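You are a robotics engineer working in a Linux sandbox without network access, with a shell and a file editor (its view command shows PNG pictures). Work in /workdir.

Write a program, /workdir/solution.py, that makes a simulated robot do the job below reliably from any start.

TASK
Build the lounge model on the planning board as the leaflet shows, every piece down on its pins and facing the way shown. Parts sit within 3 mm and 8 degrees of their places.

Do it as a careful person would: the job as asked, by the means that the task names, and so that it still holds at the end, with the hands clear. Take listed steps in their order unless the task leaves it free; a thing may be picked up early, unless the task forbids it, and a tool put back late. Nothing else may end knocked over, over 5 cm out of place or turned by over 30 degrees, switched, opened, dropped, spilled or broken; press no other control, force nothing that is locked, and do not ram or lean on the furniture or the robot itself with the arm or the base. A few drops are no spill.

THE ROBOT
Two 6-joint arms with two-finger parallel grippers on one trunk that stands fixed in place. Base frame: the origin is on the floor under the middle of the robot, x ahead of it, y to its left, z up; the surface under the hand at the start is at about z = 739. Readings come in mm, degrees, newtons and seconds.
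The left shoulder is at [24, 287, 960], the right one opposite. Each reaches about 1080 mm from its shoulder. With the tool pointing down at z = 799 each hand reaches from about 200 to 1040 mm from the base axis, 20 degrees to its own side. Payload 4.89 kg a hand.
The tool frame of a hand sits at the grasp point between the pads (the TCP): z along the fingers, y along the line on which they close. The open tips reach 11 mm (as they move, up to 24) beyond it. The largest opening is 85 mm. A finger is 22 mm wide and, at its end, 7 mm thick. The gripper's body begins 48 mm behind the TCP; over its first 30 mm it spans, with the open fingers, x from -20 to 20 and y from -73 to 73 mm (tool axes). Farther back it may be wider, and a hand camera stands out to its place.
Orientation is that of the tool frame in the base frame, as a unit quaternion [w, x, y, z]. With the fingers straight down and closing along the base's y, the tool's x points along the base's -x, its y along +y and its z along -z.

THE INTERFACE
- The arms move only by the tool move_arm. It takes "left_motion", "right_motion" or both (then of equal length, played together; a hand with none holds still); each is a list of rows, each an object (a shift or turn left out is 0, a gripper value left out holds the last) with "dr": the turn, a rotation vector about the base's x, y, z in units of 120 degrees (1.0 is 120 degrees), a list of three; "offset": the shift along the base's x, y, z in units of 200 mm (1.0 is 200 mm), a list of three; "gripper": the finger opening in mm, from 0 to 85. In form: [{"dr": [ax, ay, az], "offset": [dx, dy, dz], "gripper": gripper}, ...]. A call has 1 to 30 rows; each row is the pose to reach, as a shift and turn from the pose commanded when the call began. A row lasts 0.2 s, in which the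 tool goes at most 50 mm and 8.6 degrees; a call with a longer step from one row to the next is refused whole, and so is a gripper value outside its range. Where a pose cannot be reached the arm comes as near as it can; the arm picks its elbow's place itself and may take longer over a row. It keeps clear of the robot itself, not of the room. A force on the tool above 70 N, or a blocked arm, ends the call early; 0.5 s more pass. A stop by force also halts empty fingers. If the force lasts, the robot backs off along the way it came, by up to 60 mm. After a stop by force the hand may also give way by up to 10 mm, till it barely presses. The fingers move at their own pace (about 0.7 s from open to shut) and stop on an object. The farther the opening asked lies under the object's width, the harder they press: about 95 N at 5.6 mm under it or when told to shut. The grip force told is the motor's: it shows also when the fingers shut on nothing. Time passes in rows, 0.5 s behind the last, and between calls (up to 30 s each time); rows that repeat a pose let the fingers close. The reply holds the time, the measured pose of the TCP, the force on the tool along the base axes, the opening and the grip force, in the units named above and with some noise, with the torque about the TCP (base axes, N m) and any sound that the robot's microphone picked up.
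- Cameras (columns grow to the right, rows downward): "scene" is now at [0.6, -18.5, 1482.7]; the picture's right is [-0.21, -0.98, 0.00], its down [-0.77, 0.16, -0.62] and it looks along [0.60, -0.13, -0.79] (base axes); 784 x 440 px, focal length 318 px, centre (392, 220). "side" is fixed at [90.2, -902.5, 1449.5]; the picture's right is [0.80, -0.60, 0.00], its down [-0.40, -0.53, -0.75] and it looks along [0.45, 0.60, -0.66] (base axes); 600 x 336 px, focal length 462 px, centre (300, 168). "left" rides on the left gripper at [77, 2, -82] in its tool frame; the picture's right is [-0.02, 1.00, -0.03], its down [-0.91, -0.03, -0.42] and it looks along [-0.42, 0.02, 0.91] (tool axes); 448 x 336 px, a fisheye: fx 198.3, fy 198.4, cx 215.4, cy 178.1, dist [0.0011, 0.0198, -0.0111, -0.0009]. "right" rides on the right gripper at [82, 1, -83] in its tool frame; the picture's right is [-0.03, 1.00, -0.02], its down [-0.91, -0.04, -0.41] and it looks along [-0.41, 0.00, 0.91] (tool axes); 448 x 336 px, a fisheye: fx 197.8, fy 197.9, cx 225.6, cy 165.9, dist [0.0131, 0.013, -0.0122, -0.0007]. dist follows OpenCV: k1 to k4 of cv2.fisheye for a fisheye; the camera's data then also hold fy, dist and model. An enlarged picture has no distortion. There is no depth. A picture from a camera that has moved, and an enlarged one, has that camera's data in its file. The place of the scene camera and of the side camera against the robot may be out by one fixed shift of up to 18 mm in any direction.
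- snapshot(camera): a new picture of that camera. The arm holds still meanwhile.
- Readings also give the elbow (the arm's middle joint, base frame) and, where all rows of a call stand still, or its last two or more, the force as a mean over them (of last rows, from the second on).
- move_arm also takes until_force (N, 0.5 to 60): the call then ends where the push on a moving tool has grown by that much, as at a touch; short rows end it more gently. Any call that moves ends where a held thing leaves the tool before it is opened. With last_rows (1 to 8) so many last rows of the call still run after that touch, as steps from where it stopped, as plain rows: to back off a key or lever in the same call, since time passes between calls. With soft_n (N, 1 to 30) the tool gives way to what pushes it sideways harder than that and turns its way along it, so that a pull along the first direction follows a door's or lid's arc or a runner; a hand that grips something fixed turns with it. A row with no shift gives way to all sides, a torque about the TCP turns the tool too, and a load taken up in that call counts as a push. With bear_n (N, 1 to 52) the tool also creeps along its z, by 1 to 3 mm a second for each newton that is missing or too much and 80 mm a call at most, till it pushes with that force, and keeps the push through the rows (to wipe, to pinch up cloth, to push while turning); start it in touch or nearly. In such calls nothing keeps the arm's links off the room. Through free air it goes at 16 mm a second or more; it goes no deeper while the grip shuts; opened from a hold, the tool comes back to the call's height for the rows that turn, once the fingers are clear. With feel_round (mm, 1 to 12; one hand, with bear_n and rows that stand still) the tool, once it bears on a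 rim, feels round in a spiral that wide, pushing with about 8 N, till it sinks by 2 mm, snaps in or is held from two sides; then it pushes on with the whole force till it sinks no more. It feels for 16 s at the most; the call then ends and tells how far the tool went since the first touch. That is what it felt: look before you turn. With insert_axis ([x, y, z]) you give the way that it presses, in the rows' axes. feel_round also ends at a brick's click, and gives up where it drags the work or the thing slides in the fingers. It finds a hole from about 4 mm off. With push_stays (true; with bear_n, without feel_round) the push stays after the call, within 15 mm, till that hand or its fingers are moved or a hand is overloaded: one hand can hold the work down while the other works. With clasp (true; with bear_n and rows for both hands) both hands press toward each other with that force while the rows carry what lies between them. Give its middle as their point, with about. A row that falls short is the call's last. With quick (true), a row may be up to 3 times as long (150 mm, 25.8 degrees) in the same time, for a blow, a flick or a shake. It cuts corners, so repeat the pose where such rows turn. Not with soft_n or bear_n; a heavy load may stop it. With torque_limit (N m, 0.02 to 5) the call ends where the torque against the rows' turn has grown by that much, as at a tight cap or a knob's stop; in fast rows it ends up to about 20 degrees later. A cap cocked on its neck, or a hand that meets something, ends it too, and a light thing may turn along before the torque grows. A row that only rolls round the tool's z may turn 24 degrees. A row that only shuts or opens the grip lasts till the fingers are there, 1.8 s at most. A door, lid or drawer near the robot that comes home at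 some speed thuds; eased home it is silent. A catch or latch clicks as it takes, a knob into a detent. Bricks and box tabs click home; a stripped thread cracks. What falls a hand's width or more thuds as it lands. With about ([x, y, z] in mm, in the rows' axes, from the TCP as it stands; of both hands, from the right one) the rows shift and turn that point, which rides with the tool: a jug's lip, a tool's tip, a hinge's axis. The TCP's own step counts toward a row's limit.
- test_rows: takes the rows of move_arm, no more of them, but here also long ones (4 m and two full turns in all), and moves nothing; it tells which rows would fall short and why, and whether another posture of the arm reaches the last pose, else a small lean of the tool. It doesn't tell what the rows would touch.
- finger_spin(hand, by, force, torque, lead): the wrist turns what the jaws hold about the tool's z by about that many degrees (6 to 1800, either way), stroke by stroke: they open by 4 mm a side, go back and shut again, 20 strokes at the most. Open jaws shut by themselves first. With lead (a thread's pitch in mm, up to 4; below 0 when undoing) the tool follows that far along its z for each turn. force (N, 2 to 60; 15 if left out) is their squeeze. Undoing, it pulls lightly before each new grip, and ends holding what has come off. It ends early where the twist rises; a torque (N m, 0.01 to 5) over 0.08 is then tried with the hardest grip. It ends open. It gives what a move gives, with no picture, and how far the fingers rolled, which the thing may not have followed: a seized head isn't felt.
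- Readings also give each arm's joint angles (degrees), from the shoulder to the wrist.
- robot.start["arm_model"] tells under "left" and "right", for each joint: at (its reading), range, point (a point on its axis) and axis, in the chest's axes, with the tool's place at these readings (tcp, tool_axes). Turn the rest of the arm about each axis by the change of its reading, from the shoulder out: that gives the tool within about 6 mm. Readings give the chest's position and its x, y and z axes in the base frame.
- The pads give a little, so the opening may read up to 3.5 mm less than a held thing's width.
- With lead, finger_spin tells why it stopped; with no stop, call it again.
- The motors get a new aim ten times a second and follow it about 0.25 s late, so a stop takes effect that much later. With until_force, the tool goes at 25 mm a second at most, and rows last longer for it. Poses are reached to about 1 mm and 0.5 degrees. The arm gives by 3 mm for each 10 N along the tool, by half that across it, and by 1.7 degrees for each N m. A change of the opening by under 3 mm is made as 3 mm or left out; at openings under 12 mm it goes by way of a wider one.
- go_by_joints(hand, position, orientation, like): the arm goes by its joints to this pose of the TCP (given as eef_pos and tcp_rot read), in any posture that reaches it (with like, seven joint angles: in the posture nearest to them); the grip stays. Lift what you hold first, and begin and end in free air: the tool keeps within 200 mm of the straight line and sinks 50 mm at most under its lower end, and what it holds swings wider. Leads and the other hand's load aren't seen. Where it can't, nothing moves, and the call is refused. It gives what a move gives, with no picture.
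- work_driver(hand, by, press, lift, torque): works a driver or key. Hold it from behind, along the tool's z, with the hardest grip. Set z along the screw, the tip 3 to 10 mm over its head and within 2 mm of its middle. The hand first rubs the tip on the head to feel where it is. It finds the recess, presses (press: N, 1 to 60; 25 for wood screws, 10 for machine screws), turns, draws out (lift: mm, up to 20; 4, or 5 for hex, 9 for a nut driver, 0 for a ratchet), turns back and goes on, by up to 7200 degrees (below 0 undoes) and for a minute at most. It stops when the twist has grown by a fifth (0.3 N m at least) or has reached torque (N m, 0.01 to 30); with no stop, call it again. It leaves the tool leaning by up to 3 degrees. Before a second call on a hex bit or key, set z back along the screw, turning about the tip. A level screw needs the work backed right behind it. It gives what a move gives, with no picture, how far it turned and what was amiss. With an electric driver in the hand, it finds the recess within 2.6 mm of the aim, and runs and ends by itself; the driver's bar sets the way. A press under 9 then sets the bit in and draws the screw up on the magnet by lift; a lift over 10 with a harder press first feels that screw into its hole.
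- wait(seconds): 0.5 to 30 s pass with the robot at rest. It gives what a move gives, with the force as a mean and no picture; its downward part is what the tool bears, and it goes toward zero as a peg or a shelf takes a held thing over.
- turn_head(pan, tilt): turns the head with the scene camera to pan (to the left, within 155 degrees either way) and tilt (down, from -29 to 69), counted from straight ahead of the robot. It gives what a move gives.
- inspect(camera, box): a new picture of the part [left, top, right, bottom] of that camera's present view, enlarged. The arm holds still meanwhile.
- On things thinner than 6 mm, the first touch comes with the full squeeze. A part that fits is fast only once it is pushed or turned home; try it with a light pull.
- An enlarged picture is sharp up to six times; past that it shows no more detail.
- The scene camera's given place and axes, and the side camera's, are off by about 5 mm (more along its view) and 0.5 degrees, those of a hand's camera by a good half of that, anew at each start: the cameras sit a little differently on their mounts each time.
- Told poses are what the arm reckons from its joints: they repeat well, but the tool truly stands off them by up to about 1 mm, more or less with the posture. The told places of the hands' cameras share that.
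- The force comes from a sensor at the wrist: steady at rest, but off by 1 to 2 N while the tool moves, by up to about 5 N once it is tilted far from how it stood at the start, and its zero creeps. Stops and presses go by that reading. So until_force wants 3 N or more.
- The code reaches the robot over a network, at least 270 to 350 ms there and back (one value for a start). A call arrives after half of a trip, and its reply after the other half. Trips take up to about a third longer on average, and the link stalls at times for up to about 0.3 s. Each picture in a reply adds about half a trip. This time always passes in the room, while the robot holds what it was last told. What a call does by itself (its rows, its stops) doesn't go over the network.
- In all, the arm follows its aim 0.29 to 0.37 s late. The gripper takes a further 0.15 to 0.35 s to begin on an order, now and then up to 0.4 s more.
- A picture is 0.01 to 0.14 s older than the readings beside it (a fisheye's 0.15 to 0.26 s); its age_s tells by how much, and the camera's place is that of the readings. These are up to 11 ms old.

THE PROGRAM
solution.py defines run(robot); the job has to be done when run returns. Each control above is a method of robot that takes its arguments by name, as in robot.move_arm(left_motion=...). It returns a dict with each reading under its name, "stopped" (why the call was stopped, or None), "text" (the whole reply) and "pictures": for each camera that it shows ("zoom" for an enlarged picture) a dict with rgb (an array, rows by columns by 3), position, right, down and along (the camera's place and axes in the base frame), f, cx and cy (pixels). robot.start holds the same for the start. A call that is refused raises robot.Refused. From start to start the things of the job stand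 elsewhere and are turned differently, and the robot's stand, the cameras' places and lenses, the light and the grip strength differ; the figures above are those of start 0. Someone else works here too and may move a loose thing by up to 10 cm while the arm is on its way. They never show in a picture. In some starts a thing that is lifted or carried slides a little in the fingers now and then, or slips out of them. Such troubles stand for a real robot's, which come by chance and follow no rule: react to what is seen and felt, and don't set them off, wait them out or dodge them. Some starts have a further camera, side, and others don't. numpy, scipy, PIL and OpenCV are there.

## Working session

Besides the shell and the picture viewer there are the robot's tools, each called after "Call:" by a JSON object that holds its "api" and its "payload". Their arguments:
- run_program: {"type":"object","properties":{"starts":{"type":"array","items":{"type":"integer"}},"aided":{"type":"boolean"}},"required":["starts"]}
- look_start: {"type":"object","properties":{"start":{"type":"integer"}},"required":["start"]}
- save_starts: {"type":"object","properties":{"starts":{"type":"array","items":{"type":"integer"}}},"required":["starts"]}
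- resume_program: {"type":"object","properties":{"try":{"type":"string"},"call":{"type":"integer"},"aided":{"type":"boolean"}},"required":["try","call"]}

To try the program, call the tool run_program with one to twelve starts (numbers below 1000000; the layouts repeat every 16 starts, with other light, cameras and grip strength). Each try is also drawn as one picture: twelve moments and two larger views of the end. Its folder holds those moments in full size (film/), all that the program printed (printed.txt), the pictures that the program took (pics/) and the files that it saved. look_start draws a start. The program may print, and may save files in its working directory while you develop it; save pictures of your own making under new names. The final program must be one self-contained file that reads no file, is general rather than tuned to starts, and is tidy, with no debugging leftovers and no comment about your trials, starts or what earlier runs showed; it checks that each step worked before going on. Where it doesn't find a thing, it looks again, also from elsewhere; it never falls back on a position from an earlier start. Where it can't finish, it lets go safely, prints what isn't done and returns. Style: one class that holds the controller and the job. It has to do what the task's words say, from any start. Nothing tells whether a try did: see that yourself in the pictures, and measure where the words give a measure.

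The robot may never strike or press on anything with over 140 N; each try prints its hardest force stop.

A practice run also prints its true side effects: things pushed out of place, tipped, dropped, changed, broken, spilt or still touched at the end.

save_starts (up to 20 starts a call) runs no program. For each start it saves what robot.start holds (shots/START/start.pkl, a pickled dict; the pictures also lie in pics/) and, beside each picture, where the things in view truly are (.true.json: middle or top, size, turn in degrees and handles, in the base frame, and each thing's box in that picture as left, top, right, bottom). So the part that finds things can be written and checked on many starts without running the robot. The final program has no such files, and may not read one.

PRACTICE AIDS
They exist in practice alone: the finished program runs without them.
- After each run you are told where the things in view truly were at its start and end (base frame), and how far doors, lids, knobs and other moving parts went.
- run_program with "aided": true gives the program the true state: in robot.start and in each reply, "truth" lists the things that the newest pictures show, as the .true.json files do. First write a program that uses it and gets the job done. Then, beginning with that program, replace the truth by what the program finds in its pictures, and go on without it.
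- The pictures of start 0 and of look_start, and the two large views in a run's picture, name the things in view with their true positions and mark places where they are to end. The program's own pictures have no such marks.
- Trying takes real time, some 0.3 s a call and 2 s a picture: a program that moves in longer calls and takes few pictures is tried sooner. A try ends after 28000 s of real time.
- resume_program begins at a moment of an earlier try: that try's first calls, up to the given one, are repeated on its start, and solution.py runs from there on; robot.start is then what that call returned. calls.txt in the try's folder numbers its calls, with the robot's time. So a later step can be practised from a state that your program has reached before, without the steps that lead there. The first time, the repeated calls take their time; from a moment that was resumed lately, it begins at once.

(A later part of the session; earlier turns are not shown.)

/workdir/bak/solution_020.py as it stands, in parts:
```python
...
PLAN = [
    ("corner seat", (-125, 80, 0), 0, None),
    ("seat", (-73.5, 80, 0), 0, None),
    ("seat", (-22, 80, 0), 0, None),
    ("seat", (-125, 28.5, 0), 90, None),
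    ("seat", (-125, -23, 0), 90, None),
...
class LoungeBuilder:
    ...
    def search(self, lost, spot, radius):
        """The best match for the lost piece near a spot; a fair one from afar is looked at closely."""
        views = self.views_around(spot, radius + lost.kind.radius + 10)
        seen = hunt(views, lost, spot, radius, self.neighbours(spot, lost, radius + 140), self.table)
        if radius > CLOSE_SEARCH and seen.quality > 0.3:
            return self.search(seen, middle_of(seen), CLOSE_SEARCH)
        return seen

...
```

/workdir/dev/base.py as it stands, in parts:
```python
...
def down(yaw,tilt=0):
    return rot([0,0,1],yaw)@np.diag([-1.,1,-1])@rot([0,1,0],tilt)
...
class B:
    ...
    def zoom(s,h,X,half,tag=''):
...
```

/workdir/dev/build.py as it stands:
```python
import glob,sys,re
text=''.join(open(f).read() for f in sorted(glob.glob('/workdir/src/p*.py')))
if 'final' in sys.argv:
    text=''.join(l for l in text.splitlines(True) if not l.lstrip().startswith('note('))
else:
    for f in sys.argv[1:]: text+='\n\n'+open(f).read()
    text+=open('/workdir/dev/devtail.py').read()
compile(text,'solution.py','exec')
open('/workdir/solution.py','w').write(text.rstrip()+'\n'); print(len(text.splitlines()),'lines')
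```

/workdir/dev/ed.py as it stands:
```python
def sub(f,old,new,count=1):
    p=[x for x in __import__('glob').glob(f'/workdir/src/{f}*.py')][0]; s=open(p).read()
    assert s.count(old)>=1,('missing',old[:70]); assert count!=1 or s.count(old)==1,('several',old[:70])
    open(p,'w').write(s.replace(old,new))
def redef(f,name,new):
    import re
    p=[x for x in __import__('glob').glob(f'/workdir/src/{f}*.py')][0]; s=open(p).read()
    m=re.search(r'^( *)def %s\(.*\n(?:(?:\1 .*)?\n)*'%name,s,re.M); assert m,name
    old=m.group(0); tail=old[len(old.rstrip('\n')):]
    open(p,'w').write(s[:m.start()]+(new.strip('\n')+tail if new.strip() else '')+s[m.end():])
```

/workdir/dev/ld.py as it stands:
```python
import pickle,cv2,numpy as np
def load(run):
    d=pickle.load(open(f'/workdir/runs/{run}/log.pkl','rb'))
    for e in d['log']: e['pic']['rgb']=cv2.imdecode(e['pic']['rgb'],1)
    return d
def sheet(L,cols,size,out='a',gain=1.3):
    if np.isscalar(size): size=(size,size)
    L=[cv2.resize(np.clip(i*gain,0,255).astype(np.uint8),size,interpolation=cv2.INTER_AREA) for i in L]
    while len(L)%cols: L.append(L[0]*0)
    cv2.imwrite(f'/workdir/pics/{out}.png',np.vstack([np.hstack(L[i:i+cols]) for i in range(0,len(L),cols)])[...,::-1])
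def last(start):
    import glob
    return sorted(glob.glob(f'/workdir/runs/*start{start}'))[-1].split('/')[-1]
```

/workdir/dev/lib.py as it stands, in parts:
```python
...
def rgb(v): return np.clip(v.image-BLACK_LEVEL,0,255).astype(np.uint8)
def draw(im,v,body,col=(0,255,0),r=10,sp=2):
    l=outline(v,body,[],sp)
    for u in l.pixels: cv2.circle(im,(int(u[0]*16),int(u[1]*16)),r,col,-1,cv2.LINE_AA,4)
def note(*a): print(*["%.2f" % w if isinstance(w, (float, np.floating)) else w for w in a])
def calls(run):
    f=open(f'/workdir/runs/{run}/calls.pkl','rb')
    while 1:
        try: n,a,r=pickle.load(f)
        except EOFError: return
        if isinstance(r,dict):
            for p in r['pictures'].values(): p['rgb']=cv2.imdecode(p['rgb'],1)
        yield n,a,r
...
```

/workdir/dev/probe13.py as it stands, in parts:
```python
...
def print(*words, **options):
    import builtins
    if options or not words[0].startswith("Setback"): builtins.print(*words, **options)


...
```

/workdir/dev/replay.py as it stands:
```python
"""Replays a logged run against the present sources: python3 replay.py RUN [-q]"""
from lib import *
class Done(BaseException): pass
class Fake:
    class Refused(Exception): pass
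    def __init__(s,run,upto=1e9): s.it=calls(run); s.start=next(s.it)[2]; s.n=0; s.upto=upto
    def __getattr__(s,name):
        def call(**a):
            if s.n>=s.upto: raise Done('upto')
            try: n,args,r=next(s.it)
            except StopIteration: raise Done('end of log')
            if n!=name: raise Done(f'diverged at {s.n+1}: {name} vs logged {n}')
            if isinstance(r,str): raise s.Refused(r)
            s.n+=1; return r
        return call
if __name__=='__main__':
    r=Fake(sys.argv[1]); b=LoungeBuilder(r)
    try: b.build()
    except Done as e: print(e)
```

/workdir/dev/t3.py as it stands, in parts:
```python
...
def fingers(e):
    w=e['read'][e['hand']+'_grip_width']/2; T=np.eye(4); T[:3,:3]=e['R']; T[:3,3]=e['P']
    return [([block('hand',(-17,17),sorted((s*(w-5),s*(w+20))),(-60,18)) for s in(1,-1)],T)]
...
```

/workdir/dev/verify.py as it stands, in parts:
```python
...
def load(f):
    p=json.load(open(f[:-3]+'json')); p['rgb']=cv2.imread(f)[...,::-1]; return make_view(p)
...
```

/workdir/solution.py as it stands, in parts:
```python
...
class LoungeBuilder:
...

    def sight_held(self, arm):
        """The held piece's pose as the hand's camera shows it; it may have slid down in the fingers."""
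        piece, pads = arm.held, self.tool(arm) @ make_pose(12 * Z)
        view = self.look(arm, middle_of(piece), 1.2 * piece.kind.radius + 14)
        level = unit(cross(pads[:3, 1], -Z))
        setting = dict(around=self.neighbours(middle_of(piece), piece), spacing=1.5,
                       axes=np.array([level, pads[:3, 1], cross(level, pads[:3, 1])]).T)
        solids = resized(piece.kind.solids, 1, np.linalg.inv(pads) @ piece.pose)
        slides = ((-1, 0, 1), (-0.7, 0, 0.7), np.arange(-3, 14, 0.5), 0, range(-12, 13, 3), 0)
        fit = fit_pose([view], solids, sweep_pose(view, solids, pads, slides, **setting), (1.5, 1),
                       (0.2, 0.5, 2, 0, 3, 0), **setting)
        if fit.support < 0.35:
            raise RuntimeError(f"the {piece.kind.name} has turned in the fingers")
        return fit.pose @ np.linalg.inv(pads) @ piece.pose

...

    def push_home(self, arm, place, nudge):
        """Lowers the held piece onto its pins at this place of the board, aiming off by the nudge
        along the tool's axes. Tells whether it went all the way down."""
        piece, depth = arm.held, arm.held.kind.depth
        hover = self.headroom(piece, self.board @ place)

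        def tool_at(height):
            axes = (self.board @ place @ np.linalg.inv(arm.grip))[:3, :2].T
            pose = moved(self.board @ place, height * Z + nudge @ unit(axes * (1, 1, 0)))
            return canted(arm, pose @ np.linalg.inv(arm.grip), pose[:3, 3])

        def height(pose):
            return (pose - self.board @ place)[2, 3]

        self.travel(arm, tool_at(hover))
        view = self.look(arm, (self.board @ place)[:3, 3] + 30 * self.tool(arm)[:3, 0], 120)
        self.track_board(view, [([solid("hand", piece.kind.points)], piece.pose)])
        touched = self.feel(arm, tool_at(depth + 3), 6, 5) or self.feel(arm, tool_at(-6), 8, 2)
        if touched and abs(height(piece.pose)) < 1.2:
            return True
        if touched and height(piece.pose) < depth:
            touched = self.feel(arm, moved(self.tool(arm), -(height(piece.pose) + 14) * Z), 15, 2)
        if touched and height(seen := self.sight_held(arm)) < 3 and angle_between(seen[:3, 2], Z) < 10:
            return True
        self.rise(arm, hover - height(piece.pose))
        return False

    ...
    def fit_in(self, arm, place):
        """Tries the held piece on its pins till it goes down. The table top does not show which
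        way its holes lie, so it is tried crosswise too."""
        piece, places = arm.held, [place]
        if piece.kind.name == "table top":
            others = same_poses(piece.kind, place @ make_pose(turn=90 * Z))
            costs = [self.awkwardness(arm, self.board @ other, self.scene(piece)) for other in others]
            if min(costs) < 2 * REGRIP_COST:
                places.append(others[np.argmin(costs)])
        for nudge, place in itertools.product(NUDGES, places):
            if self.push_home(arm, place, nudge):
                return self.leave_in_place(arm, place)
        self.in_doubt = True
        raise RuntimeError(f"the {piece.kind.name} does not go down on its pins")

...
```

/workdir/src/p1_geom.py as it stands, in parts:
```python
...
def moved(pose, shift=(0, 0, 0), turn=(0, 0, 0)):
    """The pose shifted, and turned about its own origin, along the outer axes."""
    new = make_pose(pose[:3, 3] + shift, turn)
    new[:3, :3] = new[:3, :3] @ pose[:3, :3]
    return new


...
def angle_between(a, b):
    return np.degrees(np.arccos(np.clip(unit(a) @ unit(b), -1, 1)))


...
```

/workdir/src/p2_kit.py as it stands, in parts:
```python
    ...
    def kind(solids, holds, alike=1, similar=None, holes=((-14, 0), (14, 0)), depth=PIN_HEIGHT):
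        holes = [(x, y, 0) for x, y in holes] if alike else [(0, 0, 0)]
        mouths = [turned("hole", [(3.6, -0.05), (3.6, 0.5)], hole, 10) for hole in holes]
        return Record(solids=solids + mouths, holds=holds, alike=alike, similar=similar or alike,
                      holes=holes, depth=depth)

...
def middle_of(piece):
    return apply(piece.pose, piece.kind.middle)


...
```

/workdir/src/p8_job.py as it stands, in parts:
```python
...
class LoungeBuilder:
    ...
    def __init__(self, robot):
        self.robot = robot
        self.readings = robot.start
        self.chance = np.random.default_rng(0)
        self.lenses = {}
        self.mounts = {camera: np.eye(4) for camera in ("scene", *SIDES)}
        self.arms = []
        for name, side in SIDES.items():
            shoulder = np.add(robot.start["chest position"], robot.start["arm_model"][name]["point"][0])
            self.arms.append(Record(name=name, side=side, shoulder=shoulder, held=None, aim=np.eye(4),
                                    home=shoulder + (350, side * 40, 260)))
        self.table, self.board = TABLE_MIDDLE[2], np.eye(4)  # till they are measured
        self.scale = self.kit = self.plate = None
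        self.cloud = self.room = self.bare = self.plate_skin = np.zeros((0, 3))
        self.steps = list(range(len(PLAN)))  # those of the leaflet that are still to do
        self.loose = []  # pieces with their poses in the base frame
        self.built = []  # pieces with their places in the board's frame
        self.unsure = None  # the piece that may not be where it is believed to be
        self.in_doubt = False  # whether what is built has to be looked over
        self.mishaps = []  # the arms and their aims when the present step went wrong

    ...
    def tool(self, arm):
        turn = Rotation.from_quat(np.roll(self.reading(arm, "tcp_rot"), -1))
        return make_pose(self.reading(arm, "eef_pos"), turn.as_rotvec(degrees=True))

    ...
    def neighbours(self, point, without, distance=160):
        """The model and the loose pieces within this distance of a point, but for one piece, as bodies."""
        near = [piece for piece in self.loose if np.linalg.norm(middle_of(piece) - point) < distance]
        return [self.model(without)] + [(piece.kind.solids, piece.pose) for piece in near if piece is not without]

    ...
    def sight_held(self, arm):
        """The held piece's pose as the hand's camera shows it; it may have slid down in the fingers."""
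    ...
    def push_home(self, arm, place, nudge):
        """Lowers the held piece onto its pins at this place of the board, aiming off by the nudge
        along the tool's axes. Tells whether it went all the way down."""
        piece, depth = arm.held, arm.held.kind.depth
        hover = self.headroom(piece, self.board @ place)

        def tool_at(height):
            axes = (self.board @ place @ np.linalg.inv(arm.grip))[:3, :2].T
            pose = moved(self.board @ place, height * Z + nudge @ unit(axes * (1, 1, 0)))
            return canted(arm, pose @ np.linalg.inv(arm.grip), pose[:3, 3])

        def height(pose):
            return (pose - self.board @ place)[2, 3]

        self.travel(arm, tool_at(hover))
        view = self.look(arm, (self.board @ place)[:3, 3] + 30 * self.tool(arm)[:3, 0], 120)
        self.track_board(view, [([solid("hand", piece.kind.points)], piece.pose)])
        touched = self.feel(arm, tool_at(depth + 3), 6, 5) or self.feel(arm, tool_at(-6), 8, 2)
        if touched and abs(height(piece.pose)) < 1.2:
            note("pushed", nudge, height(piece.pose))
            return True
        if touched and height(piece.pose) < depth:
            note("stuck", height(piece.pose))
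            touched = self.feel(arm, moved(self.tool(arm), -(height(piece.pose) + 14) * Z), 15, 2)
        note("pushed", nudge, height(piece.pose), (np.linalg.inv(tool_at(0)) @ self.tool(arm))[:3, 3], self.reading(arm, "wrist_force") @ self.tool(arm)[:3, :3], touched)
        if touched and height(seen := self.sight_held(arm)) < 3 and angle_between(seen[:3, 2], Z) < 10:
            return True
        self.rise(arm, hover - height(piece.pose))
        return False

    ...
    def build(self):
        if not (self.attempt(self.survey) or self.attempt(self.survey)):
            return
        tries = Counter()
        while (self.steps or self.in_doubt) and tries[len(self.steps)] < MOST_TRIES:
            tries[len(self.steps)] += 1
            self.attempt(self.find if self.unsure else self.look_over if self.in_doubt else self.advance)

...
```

View /workdir/pics/a.png

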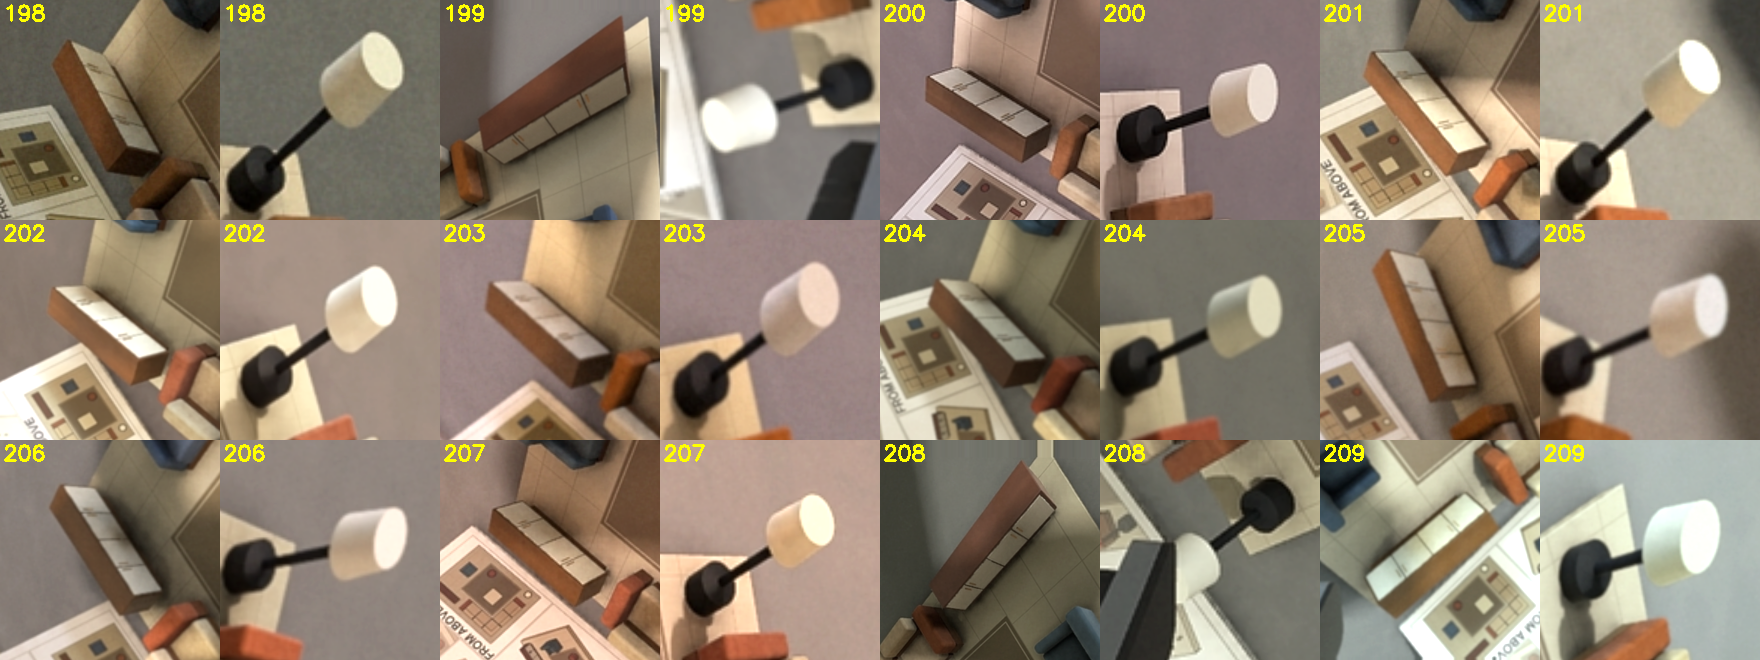

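View /workdir/runs/020_start207/film.png

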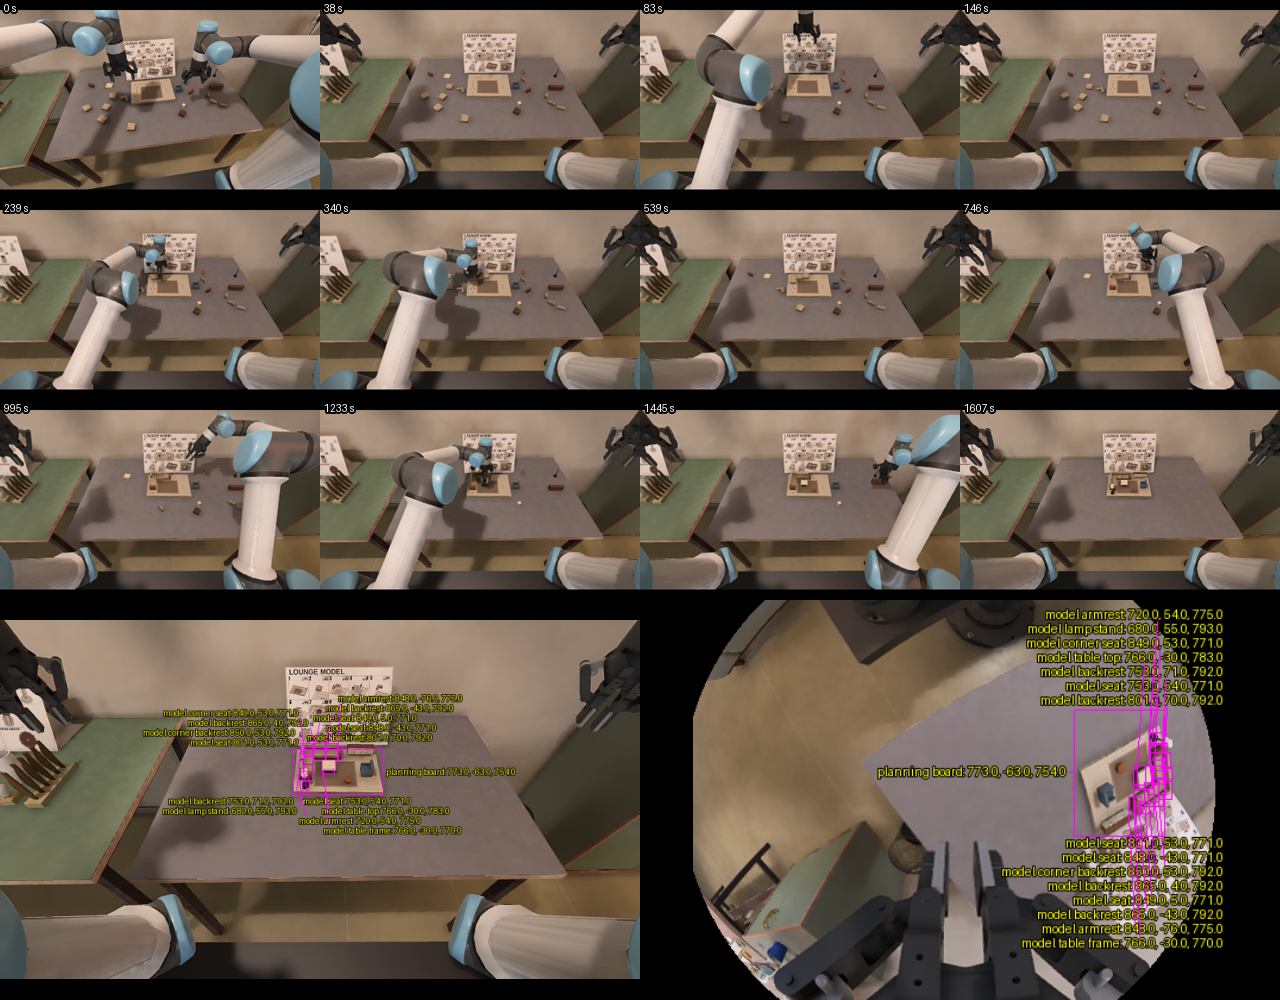

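```bash
cd /workdir; cmp solution.py runs/020_start207/solution.py && echo same; grep -n "open(\|pickle\|note(\|truth\|imread\|imwrite\|^class \|^import \|^from \|print(" solution.py; grep -n -i "start [0-9]\|trial\|earlier run\|debug\|todo" solution.py; python3 - <<'E'
import ast,re
t=open('/workdir/solution.py').read(); tree=ast.parse(t)
names=[n.name for n in ast.walk(tree) if isinstance(n,ast.FunctionDef)]+[x.id for n in tree.body if isinstance(n,ast.Assign) for g in n.targets for x in ast.walk(g) if isinstance(x,ast.Name)]
print('unused:',[n for n in names if len(re.findall(r'\b%s\b'%n,t))<2])
E
```

```text
same
7:import itertools
8:from collections import Counter
9:from types import SimpleNamespace as Record
11:import cv2
12:import numpy as np
13:from scipy import ndimage
14:from scipy.spatial import ConvexHull, KDTree
15:from scipy.spatial.transform import Rotation
1194:class LoungeBuilder:
1286:            print(f"Setback: {trouble}.")
1821:            print(f"Giving up: {loss}.")
1825:        print(f"Not done: {', '.join(left)}." if left else "The lounge is built.")
495:    trials = np.array(list(itertools.product(*map(np.atleast_1d, ranges))), float)
496:    line = scan_edges(outline(view, (solids, pose), around, spacing), 1.5 * np.abs(trials).max())
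501:    columns = np.clip(np.rint(trials @ rates).astype(int) - line.offsets[0], 0, len(line.offsets) - 1)
503:    change = trials[scores.argmax()]
unused: ['__init__']
```

```bash
cd /workdir/dev; export OMP_NUM_THREADS=1 OPENBLAS_NUM_THREADS=1; python3 - <<'E'
from lib import *
import json
S=[]
for s,b in ((207,(773,-63)),(201,(703,-96))):
    L=[]
    for f in sorted(glob.glob(f'/workdir/runs/020_start{s}/pics/*zoom.png')):
        p=json.load(open(f[:-3]+'json')); c=np.array(p['position']); t=c+110*np.array(p['along'])+35*np.array(p['down'])
        if np.hypot(*(t[:2]-b))<185 and c[2]<(905 if s==207 else 945) and p['f']>(330 if s==207 else 500) and (s==207 or int(f.split('/')[-1][:3])>395): L.append(f)
    print(s,[f.split('/')[-1][:3] for f in L])
    for f in L[::max(1,len(L)//(12 if s==207 else 4))][:12 if s==207 else 4]:
        im=cv2.imread(f)[...,::-1].copy(); cv2.putText(im,f'{s}:'+f.split('/')[-1][:3],(5,45),0,1.5,(255,255,0),3); S.append(im)
sheet(S,8,200,gain=1.1)
E
```

```text
207 ['183', '240']
201 ['529']
```

View /workdir/pics/a.png

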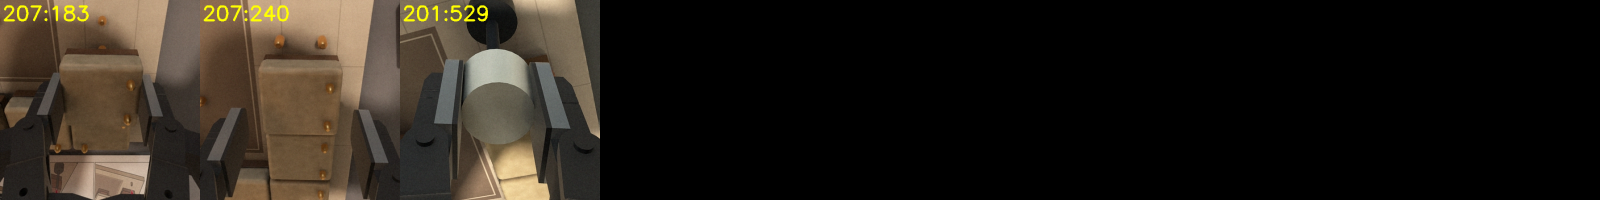

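```bash
cd /workdir/dev; export OMP_NUM_THREADS=1; python3 - <<'E'
from lib import *
import json
def seq(s,a,b):
    L=[l.split() for l in open(f'/workdir/runs/020_start{s}/calls.txt')]; L=[w for w in L if w[0].isdigit()]; out=[]
    for p,w in zip(L,L[1:]):
        if a<=float(w[1])<=b: out.append(('|' if w[3]=='inspect' else '%.1f'%(float(w[1])-float(p[1]))))
    print(s,' '.join(out))
seq(201,820,935); seq(207,735,850); seq(207,1085,1240)
S=[]
for s,a,b in ((201,440,480),(207,330,390),(207,520,600)):
    fs=[f for f in sorted(glob.glob(f'/workdir/runs/020_start{s}/pics/*zoom.png')) if a<=int(f.split('/')[-1][:3])<=b]
    for f in fs[:10]:
        im=cv2.resize(cv2.imread(f)[...,::-1].copy(),(448,448)); cv2.putText(im,f'{s}:'+f.split('/')[-1][:3],(5,45),0,1.6,(255,255,0),3); S.append(im)
sheet(S,10,170,gain=1.1)
E
```

```text
201 | 15.3 | 2.0 | 2.5 2.7 1.5 2.2 4.3 | 2.7 2.0 2.4 | 1.9 1.8 | 2.9 2.5 2.0 | 1.9 1.8 | 2.7 3.2 1.9 1.9 | 2.9 2.5 2.0 | 2.0 1.7 | 2.9 3.2 2.0 2.5 3.2 2.7 2.0 2.1 4.9 | | | | | | 6.9 | 3.0
207 4.6 | | | | | | 6.8 | 2.9 | 2.8 | 28.5 | 2.6 | 2.7 | 22.5 | 2.7 | 2.9 |
207 | 2.3 2.7 1.5 2.2 5.0 | 3.1 2.7 1.9 2.1 | 6.4 | 2.0 | 2.7 2.8 1.5 2.1 3.2 | 2.8 2.5 1.9 2.2 | 7.5 5.2 | 2.2 | 2.0 2.8 1.5 2.1 4.4 | 2.8 2.1 2.9 2.0 3.9 | 3.0 2.5 2.0 3.9 | 3.0 2.5 2.0 3.9 | 2.9 2.6 1.9 3.9 | 2.9 2.6 1.9 3.9 | 2.9 2.5 1.9
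```

View /workdir/pics/a.png

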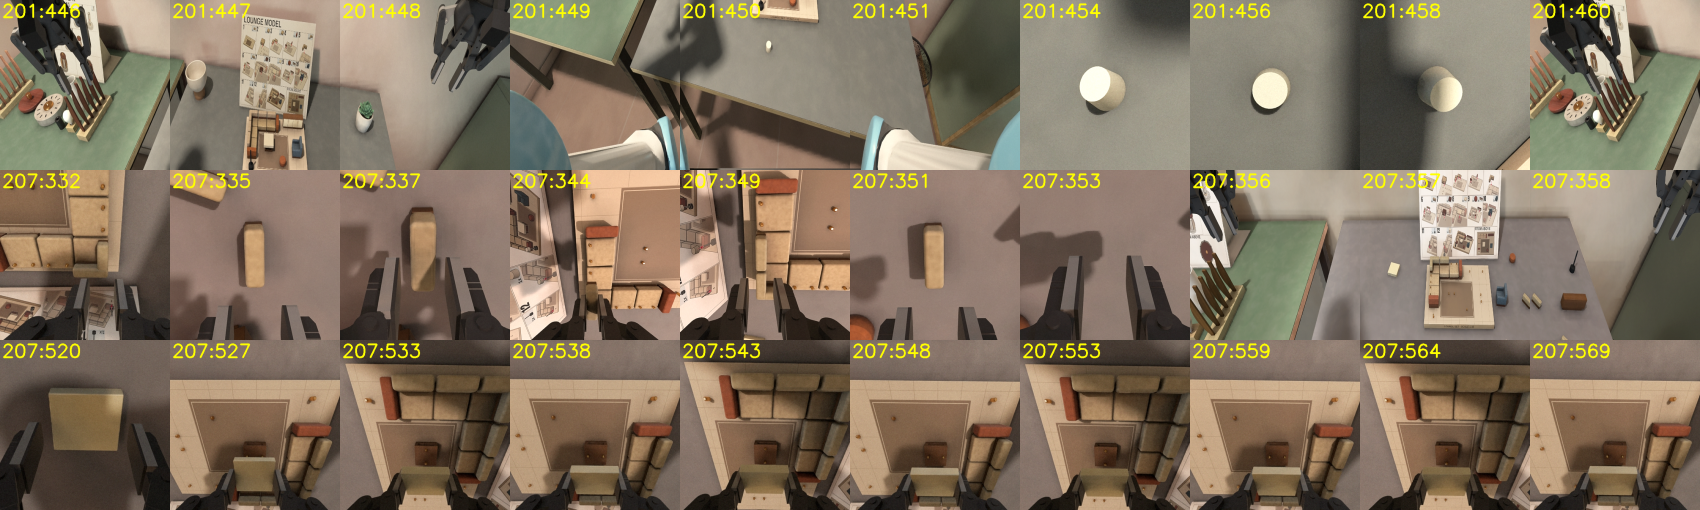

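```bash
cd /workdir; python3 - <<'E'
import glob,re
rows=[]
for f in sorted(glob.glob('/workdir/runs/01[2-8]_start*/notes.txt')):
    L=open(f).read().splitlines(); name=''
    for i,l in enumerate(L):
        if ' PLAN ' in l: name=re.search(r'PLAN \d+ (.*?) \[',l)[1]
        if ' grip ' in l: g=l.split()[4]
        if ' stuck ' in l and ' pushed' in L[i+1]:
            h2=float(L[i+1].split(']')[1].split()[0]); t=L[i+1].split()[-1][0]
            m=re.search(r'held \[(.*?)\]',L[i+2]); s=float(m[1].split()[2]) if m else None
            rows.append((float(l.split()[2]),h2,t,s,name[-5:].strip(),g))
print(len(rows))
print('; '.join('%.1f>%.1f%s s%s %s'%(a,b,'' if t=='T' else '!','-' if s is None else '%.0f'%s,n[:4]) for a,b,t,s,n,g in sorted(rows,key=lambda r:r[0]) if a>2.5 or abs(a-b)>1.2 or t!='T'))
E
```

```text
99
-1.3>-1.4! s- kres; 2.2>2.0! s- kres; 2.5>2.5 s2 mres; 2.5>2.5 s3 seat; 2.5>2.5 s8 stan; 2.6>2.5 s3 mres; 2.7>2.7 s2 mres; 3.0>2.9 s3 e to; 3.0>3.0 s0 kres; 3.1>3.1 s- mres; 3.2>2.9 s2 kres; 3.2>3.2 s-3 mres; 3.4>3.4 s4 boar; 3.4>3.4 s-1 mres; 3.4>3.0 s4 fram; 3.5>3.5 s4 boar; 3.5>3.5 s-2 mres; 3.6>3.6 s4 kres; 3.6>3.5 s2 seat; 3.9>3.9 s4 mres; 4.1>4.2 s3 kres; 4.1>4.1 s4 chai; 4.4>4.4 s9 kres; 4.5>4.5 s6 ouff; 4.5>-0.1 s1 boar; 4.5>-0.2 s-1 chai; 4.6>4.8 s-0 seat; 4.7>0.0! s- seat; 4.8>0.1 s1 seat; 4.9>0.0 s1 seat; 5.0>4.8 s-0 boar; 5.0>5.1 s5 seat; 5.0>5.0 s-1 kres; 5.1>5.1 s-1 e to; 5.1>-0.5 s-0 seat; 5.2>5.2 s1 kres; 5.2>5.0 s5 seat; 5.2>5.2 s5 seat; 5.3>5.2 s4 seat; 5.3>0.1 s0 fram; 5.4>-0.0 s-0 seat; 5.4>5.0 s5 seat; 5.4>4.7 s-2 e to; 5.5>5.5 s-1 e to; 5.5>5.5 s-1 e to; 5.5>4.6 s1 seat; 5.5>5.5 s-0 kres; 5.6>-0.8 s-0 seat; 5.6>5.6 s-0 e to; 5.6>-13.9! s- kres; 5.7>5.5 s0 kres; 5.7>5.7 s0 kres; 5.7>5.5 s4 chai; 5.7>5.7 s-1 e to; 5.8>5.4 s4 boar; 5.8>5.8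 s-0 e to; 5.9>5.9 s-1 e to; 6.0>6.0 s-0 e to; 6.0>6.0 s-0 e to; 6.0>3.1 s-1 kres; 6.0>6.0 s-1 e to; 6.0>6.0 s7 seat; 6.0>5.6 s8 e to; 6.0>5.8 s6 mres; 6.1>6.1 s-1 e to; 6.2>6.0 s2 mres; 6.2>6.2 s-1 e to; 6.2>6.1 s-1 e to; 6.3>6.3 s-1 e to; 6.3>6.3 s-1 e to; 6.6>6.6 s6 e to; 7.0>5.9 s-0 kres; 7.1>7.0 s-0 e to; 7.5>7.3 s0 seat; 10.2>-0.9 s- mres; 10.8>-0.1 s-1 stan; 11.7>0.2 s-2 mres; 12.3>12.2 s-1 shad; 12.8>11.6 s-1 stan; 12.8>12.7 s1 stan; 13.4>-0.1 s13 stan; 14.4>14.4 s-1 stan; 14.9>14.9 s5 stan; 15.1>15.1 s6 stan
```

```bash
cd /workdir/dev; python3 - <<'E'
from ed import *
sub('p8','''        if touched and height(piece.pose) < depth:
''','''        if touched and 0 < height(piece.pose) < depth:
''')
sub('p8','''        if touched and height(seen := self.sight_held(arm)) < 3 and angle_between(seen[:3, 2], Z) < 10:
            return True
''','''        if height(piece.pose) < -3:  # the fingers have slid down the piece, which may still be on top of its pins
            piece.pose = moved(piece.pose, (depth - height(piece.pose)) * Z)
            arm.grip = np.linalg.inv(self.tool(arm)) @ piece.pose
        seen = self.sight_held(arm)
        note("seen height", height(seen))
        if height(seen) < 3 and (touched or height(seen) > -4) and angle_between(seen[:3, 2], Z) < 10:
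            return True
''')
E
python3 build.py
```

```text
1906 lines
```

Call:
{"api": "run_program", "payload": {"starts": [195,201,207]}}

```text
start 195: the program ran to its end; ended at 1335 s after 508 calls; force stops 0; side effects: none; picture: runs/021_start195/film.png
truly, at the start (base frame, mm): planning board middle [509.0, -134.0, 751.0], turned -2.0 degrees; model seat middle [677.0, 21.0, 749.0], turned -84.0 degrees; model backrest middle [715.0, 188.0, 747.0], turned -142.0 degrees; model seat middle [608.0, 321.0, 749.0], turned -15.0 degrees; model corner backrest middle [922.0, -368.0, 747.0], turned -108.0 degrees; model backrest middle [686.0, -282.0, 747.0], turned 14.0 degrees; model seat middle [679.0, -532.0, 749.0], turned -24.0 degrees; model backrest middle [522.0, -581.0, 747.0], turned -127.0 degrees; model table top middle [765.0, 319.0, 739.0], turned 8.0 degrees; model seat middle [640.0, 107.0, 749.0], turned -168.0 degrees; model backrest middle [637.0, -375.0, 747.0], turned 111.0 degrees; model corner seat middle [817.0, -51.0, 749.0], turned 124.0 degrees; model lamp stand middle [758.0, -32.0, 771.0], turned -7.0 degrees; model armrest middle [745.0, -374.0, 753.0], turned -121.0 degrees; model armrest middle [758.0, -183.0, 753.0], turned -166.0 degrees; model table frame middle [396.0, 220.0, 748.0], turned 0.0 degrees
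truly, at the end (base frame, mm): planning board middle [509.0, -135.0, 751.0], turned -2.0 degrees; model seat middle [392.0, -152.0, 768.0], turned 88.0 degrees; model backrest middle [444.0, -41.0, 789.0], turned 178.0 degrees; model seat middle [492.0, -60.0, 768.0], turned -3.0 degrees; model corner backrest middle [396.0, -55.0, 789.0], turned -2.0 degrees; model backrest middle [493.0, -43.0, 789.0], turned -3.0 degrees; model seat middle [443.0, -57.0, 768.0], turned -3.0 degrees; model backrest middle [375.0, -152.0, 789.0], turned -92.0 degrees; model table top middle [476.0, -142.0, 780.0], turned -2.0 degrees; model seat middle [393.0, -104.0, 768.0], turned 88.0 degrees; model backrest middle [377.0, -104.0, 789.0], turned -92.0 degrees; model corner seat middle [396.0, -56.0, 768.0], turned -2.0 degrees; model lamp stand middle [388.0, -225.0, 790.0], turned 5.0 degrees; model armrest middle [390.0, -184.0, 771.0], turned 178.0 degrees; model armrest middle [524.0, -61.0, 771.0], turned -92.0 degrees; model table frame middle [476.0, -142.0, 767.0], turned -2.0 degrees
Setback: the seat slipped out of the fingers.
Setback: the seat is not where it was.
Setback: the pouffe slipped out of the fingers.
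The lounge is built.
real 1200 cpu 377 calls 508

start 201: the program ran to its end; ended at 873 s after 377 calls; force stops 0; side effects: none; picture: runs/021_start201/film.png
truly, at the start (base frame, mm): planning board middle [703.0, -96.0, 756.0], turned -94.0 degrees; model seat middle [514.0, 207.0, 754.0], turned -10.0 degrees; model backrest middle [853.0, -407.0, 751.0], turned 100.0 degrees; model seat middle [518.0, 386.0, 754.0], turned 167.0 degrees; model corner backrest middle [579.0, 193.0, 751.0], turned 171.0 degrees; model backrest middle [598.0, -358.0, 751.0], turned -64.0 degrees; model seat middle [896.0, 222.0, 754.0], turned 129.0 degrees; model backrest middle [348.0, -207.0, 751.0], turned -161.0 degrees; model table top middle [644.0, 399.0, 743.0], turned -107.0 degrees; model seat middle [650.0, 250.0, 754.0], turned -159.0 degrees; model backrest middle [667.0, 129.0, 751.0], turned -75.0 degrees; model corner seat middle [386.0, -137.0, 754.0], turned -120.0 degrees; model lamp stand middle [608.0, -582.0, 778.0], turned -71.0 degrees; model armrest middle [453.0, -292.0, 758.0], turned 127.0 degrees; model armrest middle [461.0, -153.0, 758.0], turned 83.0 degrees; model table frame middle [542.0, -416.0, 753.0], turned 93.0 degrees
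truly, at the end (base frame, mm): planning board middle [703.0, -96.0, 756.0], turned -94.0 degrees; model seat middle [785.0, -79.0, 774.0], turned -94.0 degrees; model backrest middle [689.0, 50.0, 797.0], turned 176.0 degrees; model seat middle [740.0, 29.0, 774.0], turned -4.0 degrees; model corner backrest middle [792.0, 26.0, 797.0], turned -94.0 degrees; model backrest middle [803.0, -80.0, 797.0], turned 87.0 degrees; model seat middle [688.0, 33.0, 774.0], turned -4.0 degrees; model backrest middle [806.0, -27.0, 797.0], turned -94.0 degrees; model table top middle [697.0, -59.0, 787.0], turned -94.0 degrees; model seat middle [789.0, -26.0, 774.0], turned -94.0 degrees; model backrest middle [741.0, 47.0, 797.0], turned -4.0 degrees; model corner seat middle [792.0, 26.0, 774.0], turned -94.0 degrees; model lamp stand middle [609.0, 39.0, 798.0], turned -10.0 degrees; model armrest middle [783.0, -114.0, 778.0], turned 176.0 degrees; model armrest middle [653.0, 35.0, 778.0], turned 86.0 degrees; model table frame middle [697.0, -59.0, 773.0], turned -94.0 degrees
The lounge is built.
real 752 cpu 137 calls 377

start 207: the program ran to its end; ended at 1061 s after 456 calls; force stops 0; side effects: none; picture: runs/021_start207/film.png
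truly, at the start (base frame, mm): planning board middle [773.0, -63.0, 754.0], turned -91.0 degrees; model seat middle [666.0, 394.0, 753.0], turned -142.0 degrees; model backrest middle [596.0, -484.0, 750.0], turned -136.0 degrees; model seat middle [557.0, 278.0, 753.0], turned 144.0 degrees; model corner backrest middle [714.0, 146.0, 750.0], turned -169.0 degrees; model backrest middle [664.0, -471.0, 750.0], turned -24.0 degrees; model seat middle [756.0, 230.0, 753.0], turned 174.0 degrees; model backrest middle [553.0, -532.0, 750.0], turned -112.0 degrees; model table top middle [886.0, 269.0, 743.0], turned -13.0 degrees; model seat middle [654.0, 265.0, 753.0], turned 60.0 degrees; model backrest middle [832.0, -344.0, 750.0], turned 33.0 degrees; model corner seat middle [472.0, 96.0, 753.0], turned -100.0 degrees; model lamp stand middle [885.0, -616.0, 775.0], turned -127.0 degrees; model armrest middle [898.0, 409.0, 756.0], turned -120.0 degrees; model armrest middle [713.0, -353.0, 756.0], turned 119.0 degrees; model table frame middle [528.0, -238.0, 752.0], turned -127.0 degrees
truly, at the end (base frame, mm): planning board middle [773.0, -63.0, 754.0], turned -91.0 degrees; model seat middle [801.0, 53.0, 771.0], turned -1.0 degrees; model backrest middle [801.0, 69.0, 792.0], turned 179.0 degrees; model seat middle [849.0, -44.0, 771.0], turned -91.0 degrees; model corner backrest middle [850.0, 52.0, 792.0], turned -91.0 degrees; model backrest middle [865.0, 4.0, 792.0], turned 90.0 degrees; model seat middle [753.0, 54.0, 771.0], turned 0.0 degrees; model backrest middle [753.0, 70.0, 792.0], turned -1.0 degrees; model table top middle [766.0, -31.0, 783.0], turned 89.0 degrees; model seat middle [849.0, 5.0, 771.0], turned -91.0 degrees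; model backrest middle [865.0, -44.0, 792.0], turned 89.0 degrees; model corner seat middle [850.0, 52.0, 771.0], turned -91.0 degrees; model lamp stand middle [680.0, 55.0, 793.0], turned -71.0 degrees; model armrest middle [721.0, 54.0, 775.0], turned 89.0 degrees; model armrest middle [848.0, -76.0, 775.0], turned 179.0 degrees; model table frame middle [766.0, -31.0, 770.0], turned -91.0 degrees
Setback: the table top does not seem to sit in its place.
The lounge is built.
real 920 cpu 174 calls 456
```

```bash
cd /workdir; for s in 195 201 207; do echo == $s; grep -B3 -A4 "seen height" runs/021_start$s/notes.txt | grep "stuck\|pushed\|held\|seen h\|placed\|TROUBLE" | sed 's/  */ /g' | cut -c1-95; done; grep -A8 "TROUBLE" runs/021_start207/notes.txt | grep "search\|PLAN\|CLEAR" | cut -c1-120
```

```text
== 195
99 stuck 4.52
100 pushed [0. 0.] -0.28 [-0.37 0.53 0.28] [ 0.1 -0.1 -1.5] True
101 held [-0.33 -0.44 0.14] -0.59 0.90
101 seen height -0.42
104 placed corner seat [ 0.31 -0.29] 0.92
336 stuck 1.55
337 pushed [0. 0.] 1.45 [ 0.29 0.16 -1.45] [ 0.52 0.28 -1.9 ] True
338 held [0.13 0.15 1.68] -1.98 0.96
338 seen height -0.23
341 placed backrest [-0.31 -0.61] 0.86
== 201
== 207
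147 stuck 4.71
148 pushed [0. 0.] -7.99 [-1.08 -0.06 7.99] [ 0.79 1.09 -11.8 ] False
149 held [ 0.68 -0.18 7.13] -0.84 0.93
149 seen height -0.58
152 placed seat [-0.17 -0.36] 0.88
304 stuck 5.62
305 pushed [0. 0.] -6.78 [-1.56 -0.51 6.79] [ -0.72 0.08 -12.49] False
306 held [ 0.22 -0.25 6.55] 4.47 0.64
306 seen height -0.01
309 placed table top [-0.7 -0.47] 0.32
309 TROUBLE the table top does not seem to sit in its place
322 search table top [767.   -30.93 783.  ] 30 [802.89 -31.9   34.81] tilt 31.45 q 0.63
322 CLEAR table top [802.89 -31.9  772.97] tilt 31.45 0.00 right 4.83 contact 100 lean 16.45 15.00
```

```bash
cd /workdir/dev; export OMP_NUM_THREADS=1 OPENBLAS_NUM_THREADS=1; python3 - <<'E'
from replay import *
import lib
lib.note=lambda *a: None
r=Fake('021_start207',310); S=[]
class B(LoungeBuilder):
    def look(self,*a):
        self.v=super().look(*a)
        if r.n in (302,309): S.append(rgb(self.v).copy())
        return self.v
    def sight_held(self,arm):
        p=super().sight_held(arm)
        if r.n>300:
            for q in (p,arm.held.pose):
                im=rgb(self.v).copy(); draw(im,self.v,(arm.held.kind.solids,q),r=16,sp=3); S.append(im)
            pickle.dump((self.v,arm.held,self.tool(arm),self.neighbours(middle_of(arm.held),arm.held)),open('/tmp/s207.pkl','wb'))
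        return p
try: B(r).build()
except Done as e: pass
sheet(S,4,330,gain=1.3)
E
```

```text
Setback: the table top does not seem to sit in its place.
```

View /workdir/pics/a.png

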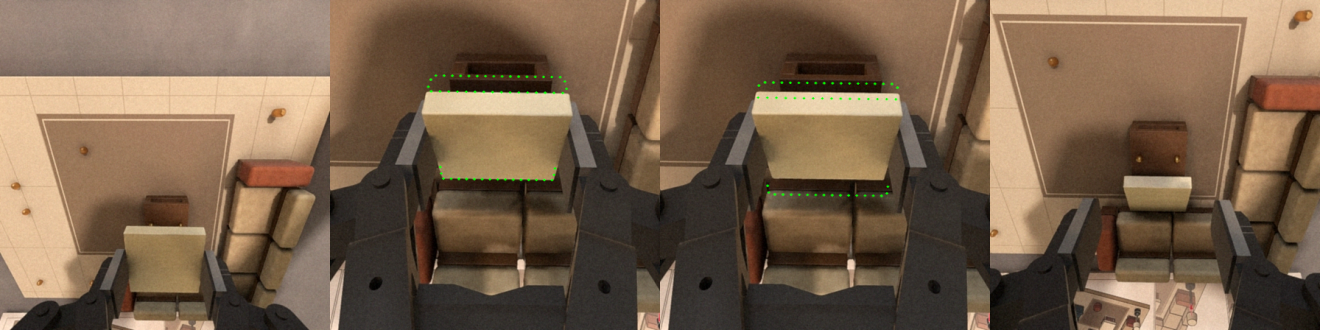

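```bash
cd /workdir/dev; python3 - <<'E'
from ed import *
sub('p8','''    def sight_held(self, arm):
        """The held piece's pose as the hand's camera shows it; it may have slid down in the fingers."""''','''    def sight_held(self, arm, least_support):
        """The held piece's pose as the hand's camera shows it; it may have slid down in the fingers."""''')
sub('p8','''        if fit.support < 0.35:
            raise RuntimeError(f"the {piece.kind.name} has turned in the fingers")''','''        if fit.support < least_support:
            raise RuntimeError(f"the {piece.kind.name} seems to have turned in the fingers")''')
sub('p8','''    def push_home(self, arm, place, nudge):
        """Lowers the held piece onto its pins at this place of the board, aiming off by the nudge
        along the tool's axes. Tells whether it went all the way down."""''','''    def push_home(self, arm, place, nudge, firmly):
        """Lowers the held piece onto its pins at this place of the board, aiming off by the nudge along
        the tool's axes; firmly means harder where it sticks. Tells whether it went all the way down."""''')
sub('p8','if touched and 0 < height(piece.pose) < depth:','if touched and firmly and 0 < height(piece.pose) < depth:')
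sub('p8','''        if height(piece.pose) < -3:  # the fingers have slid down the piece, which may still be on top of its pins
''','''        if slid := height(piece.pose) < -3:  # the fingers went on without the piece, which may be on top of its pins
''')
sub('p8','seen = self.sight_held(arm)\n','seen = self.sight_held(arm, 0.75 if slid else 0.35)\n')
sub('p8','''        way its holes lie, so it is tried crosswise too."""''','''        way its holes lie, so it is tried crosswise too, and both ways gently at first."""''')
sub('p8','if self.push_home(arm, place, nudge):','if self.push_home(arm, place, nudge, firmly=nudge.any() or len(places) == 1):')
E
python3 build.py final; cp -r ../src ../bak/src_022; cd ..; cp solution.py bak/solution_022.py; awk 'length>120' solution.py | wc -l; grep -c "note(" solution.py; grep -n "sight_held\|push_home" solution.py
```

```text
1833 lines
0
0
1634:    def sight_held(self, arm, least_support):
1676:    def push_home(self, arm, place, nudge, firmly):
1701:        seen = self.sight_held(arm, 0.75 if slid else 0.35)
1791:            if self.push_home(arm, place, nudge, firmly=nudge.any() or len(places) == 1):
```

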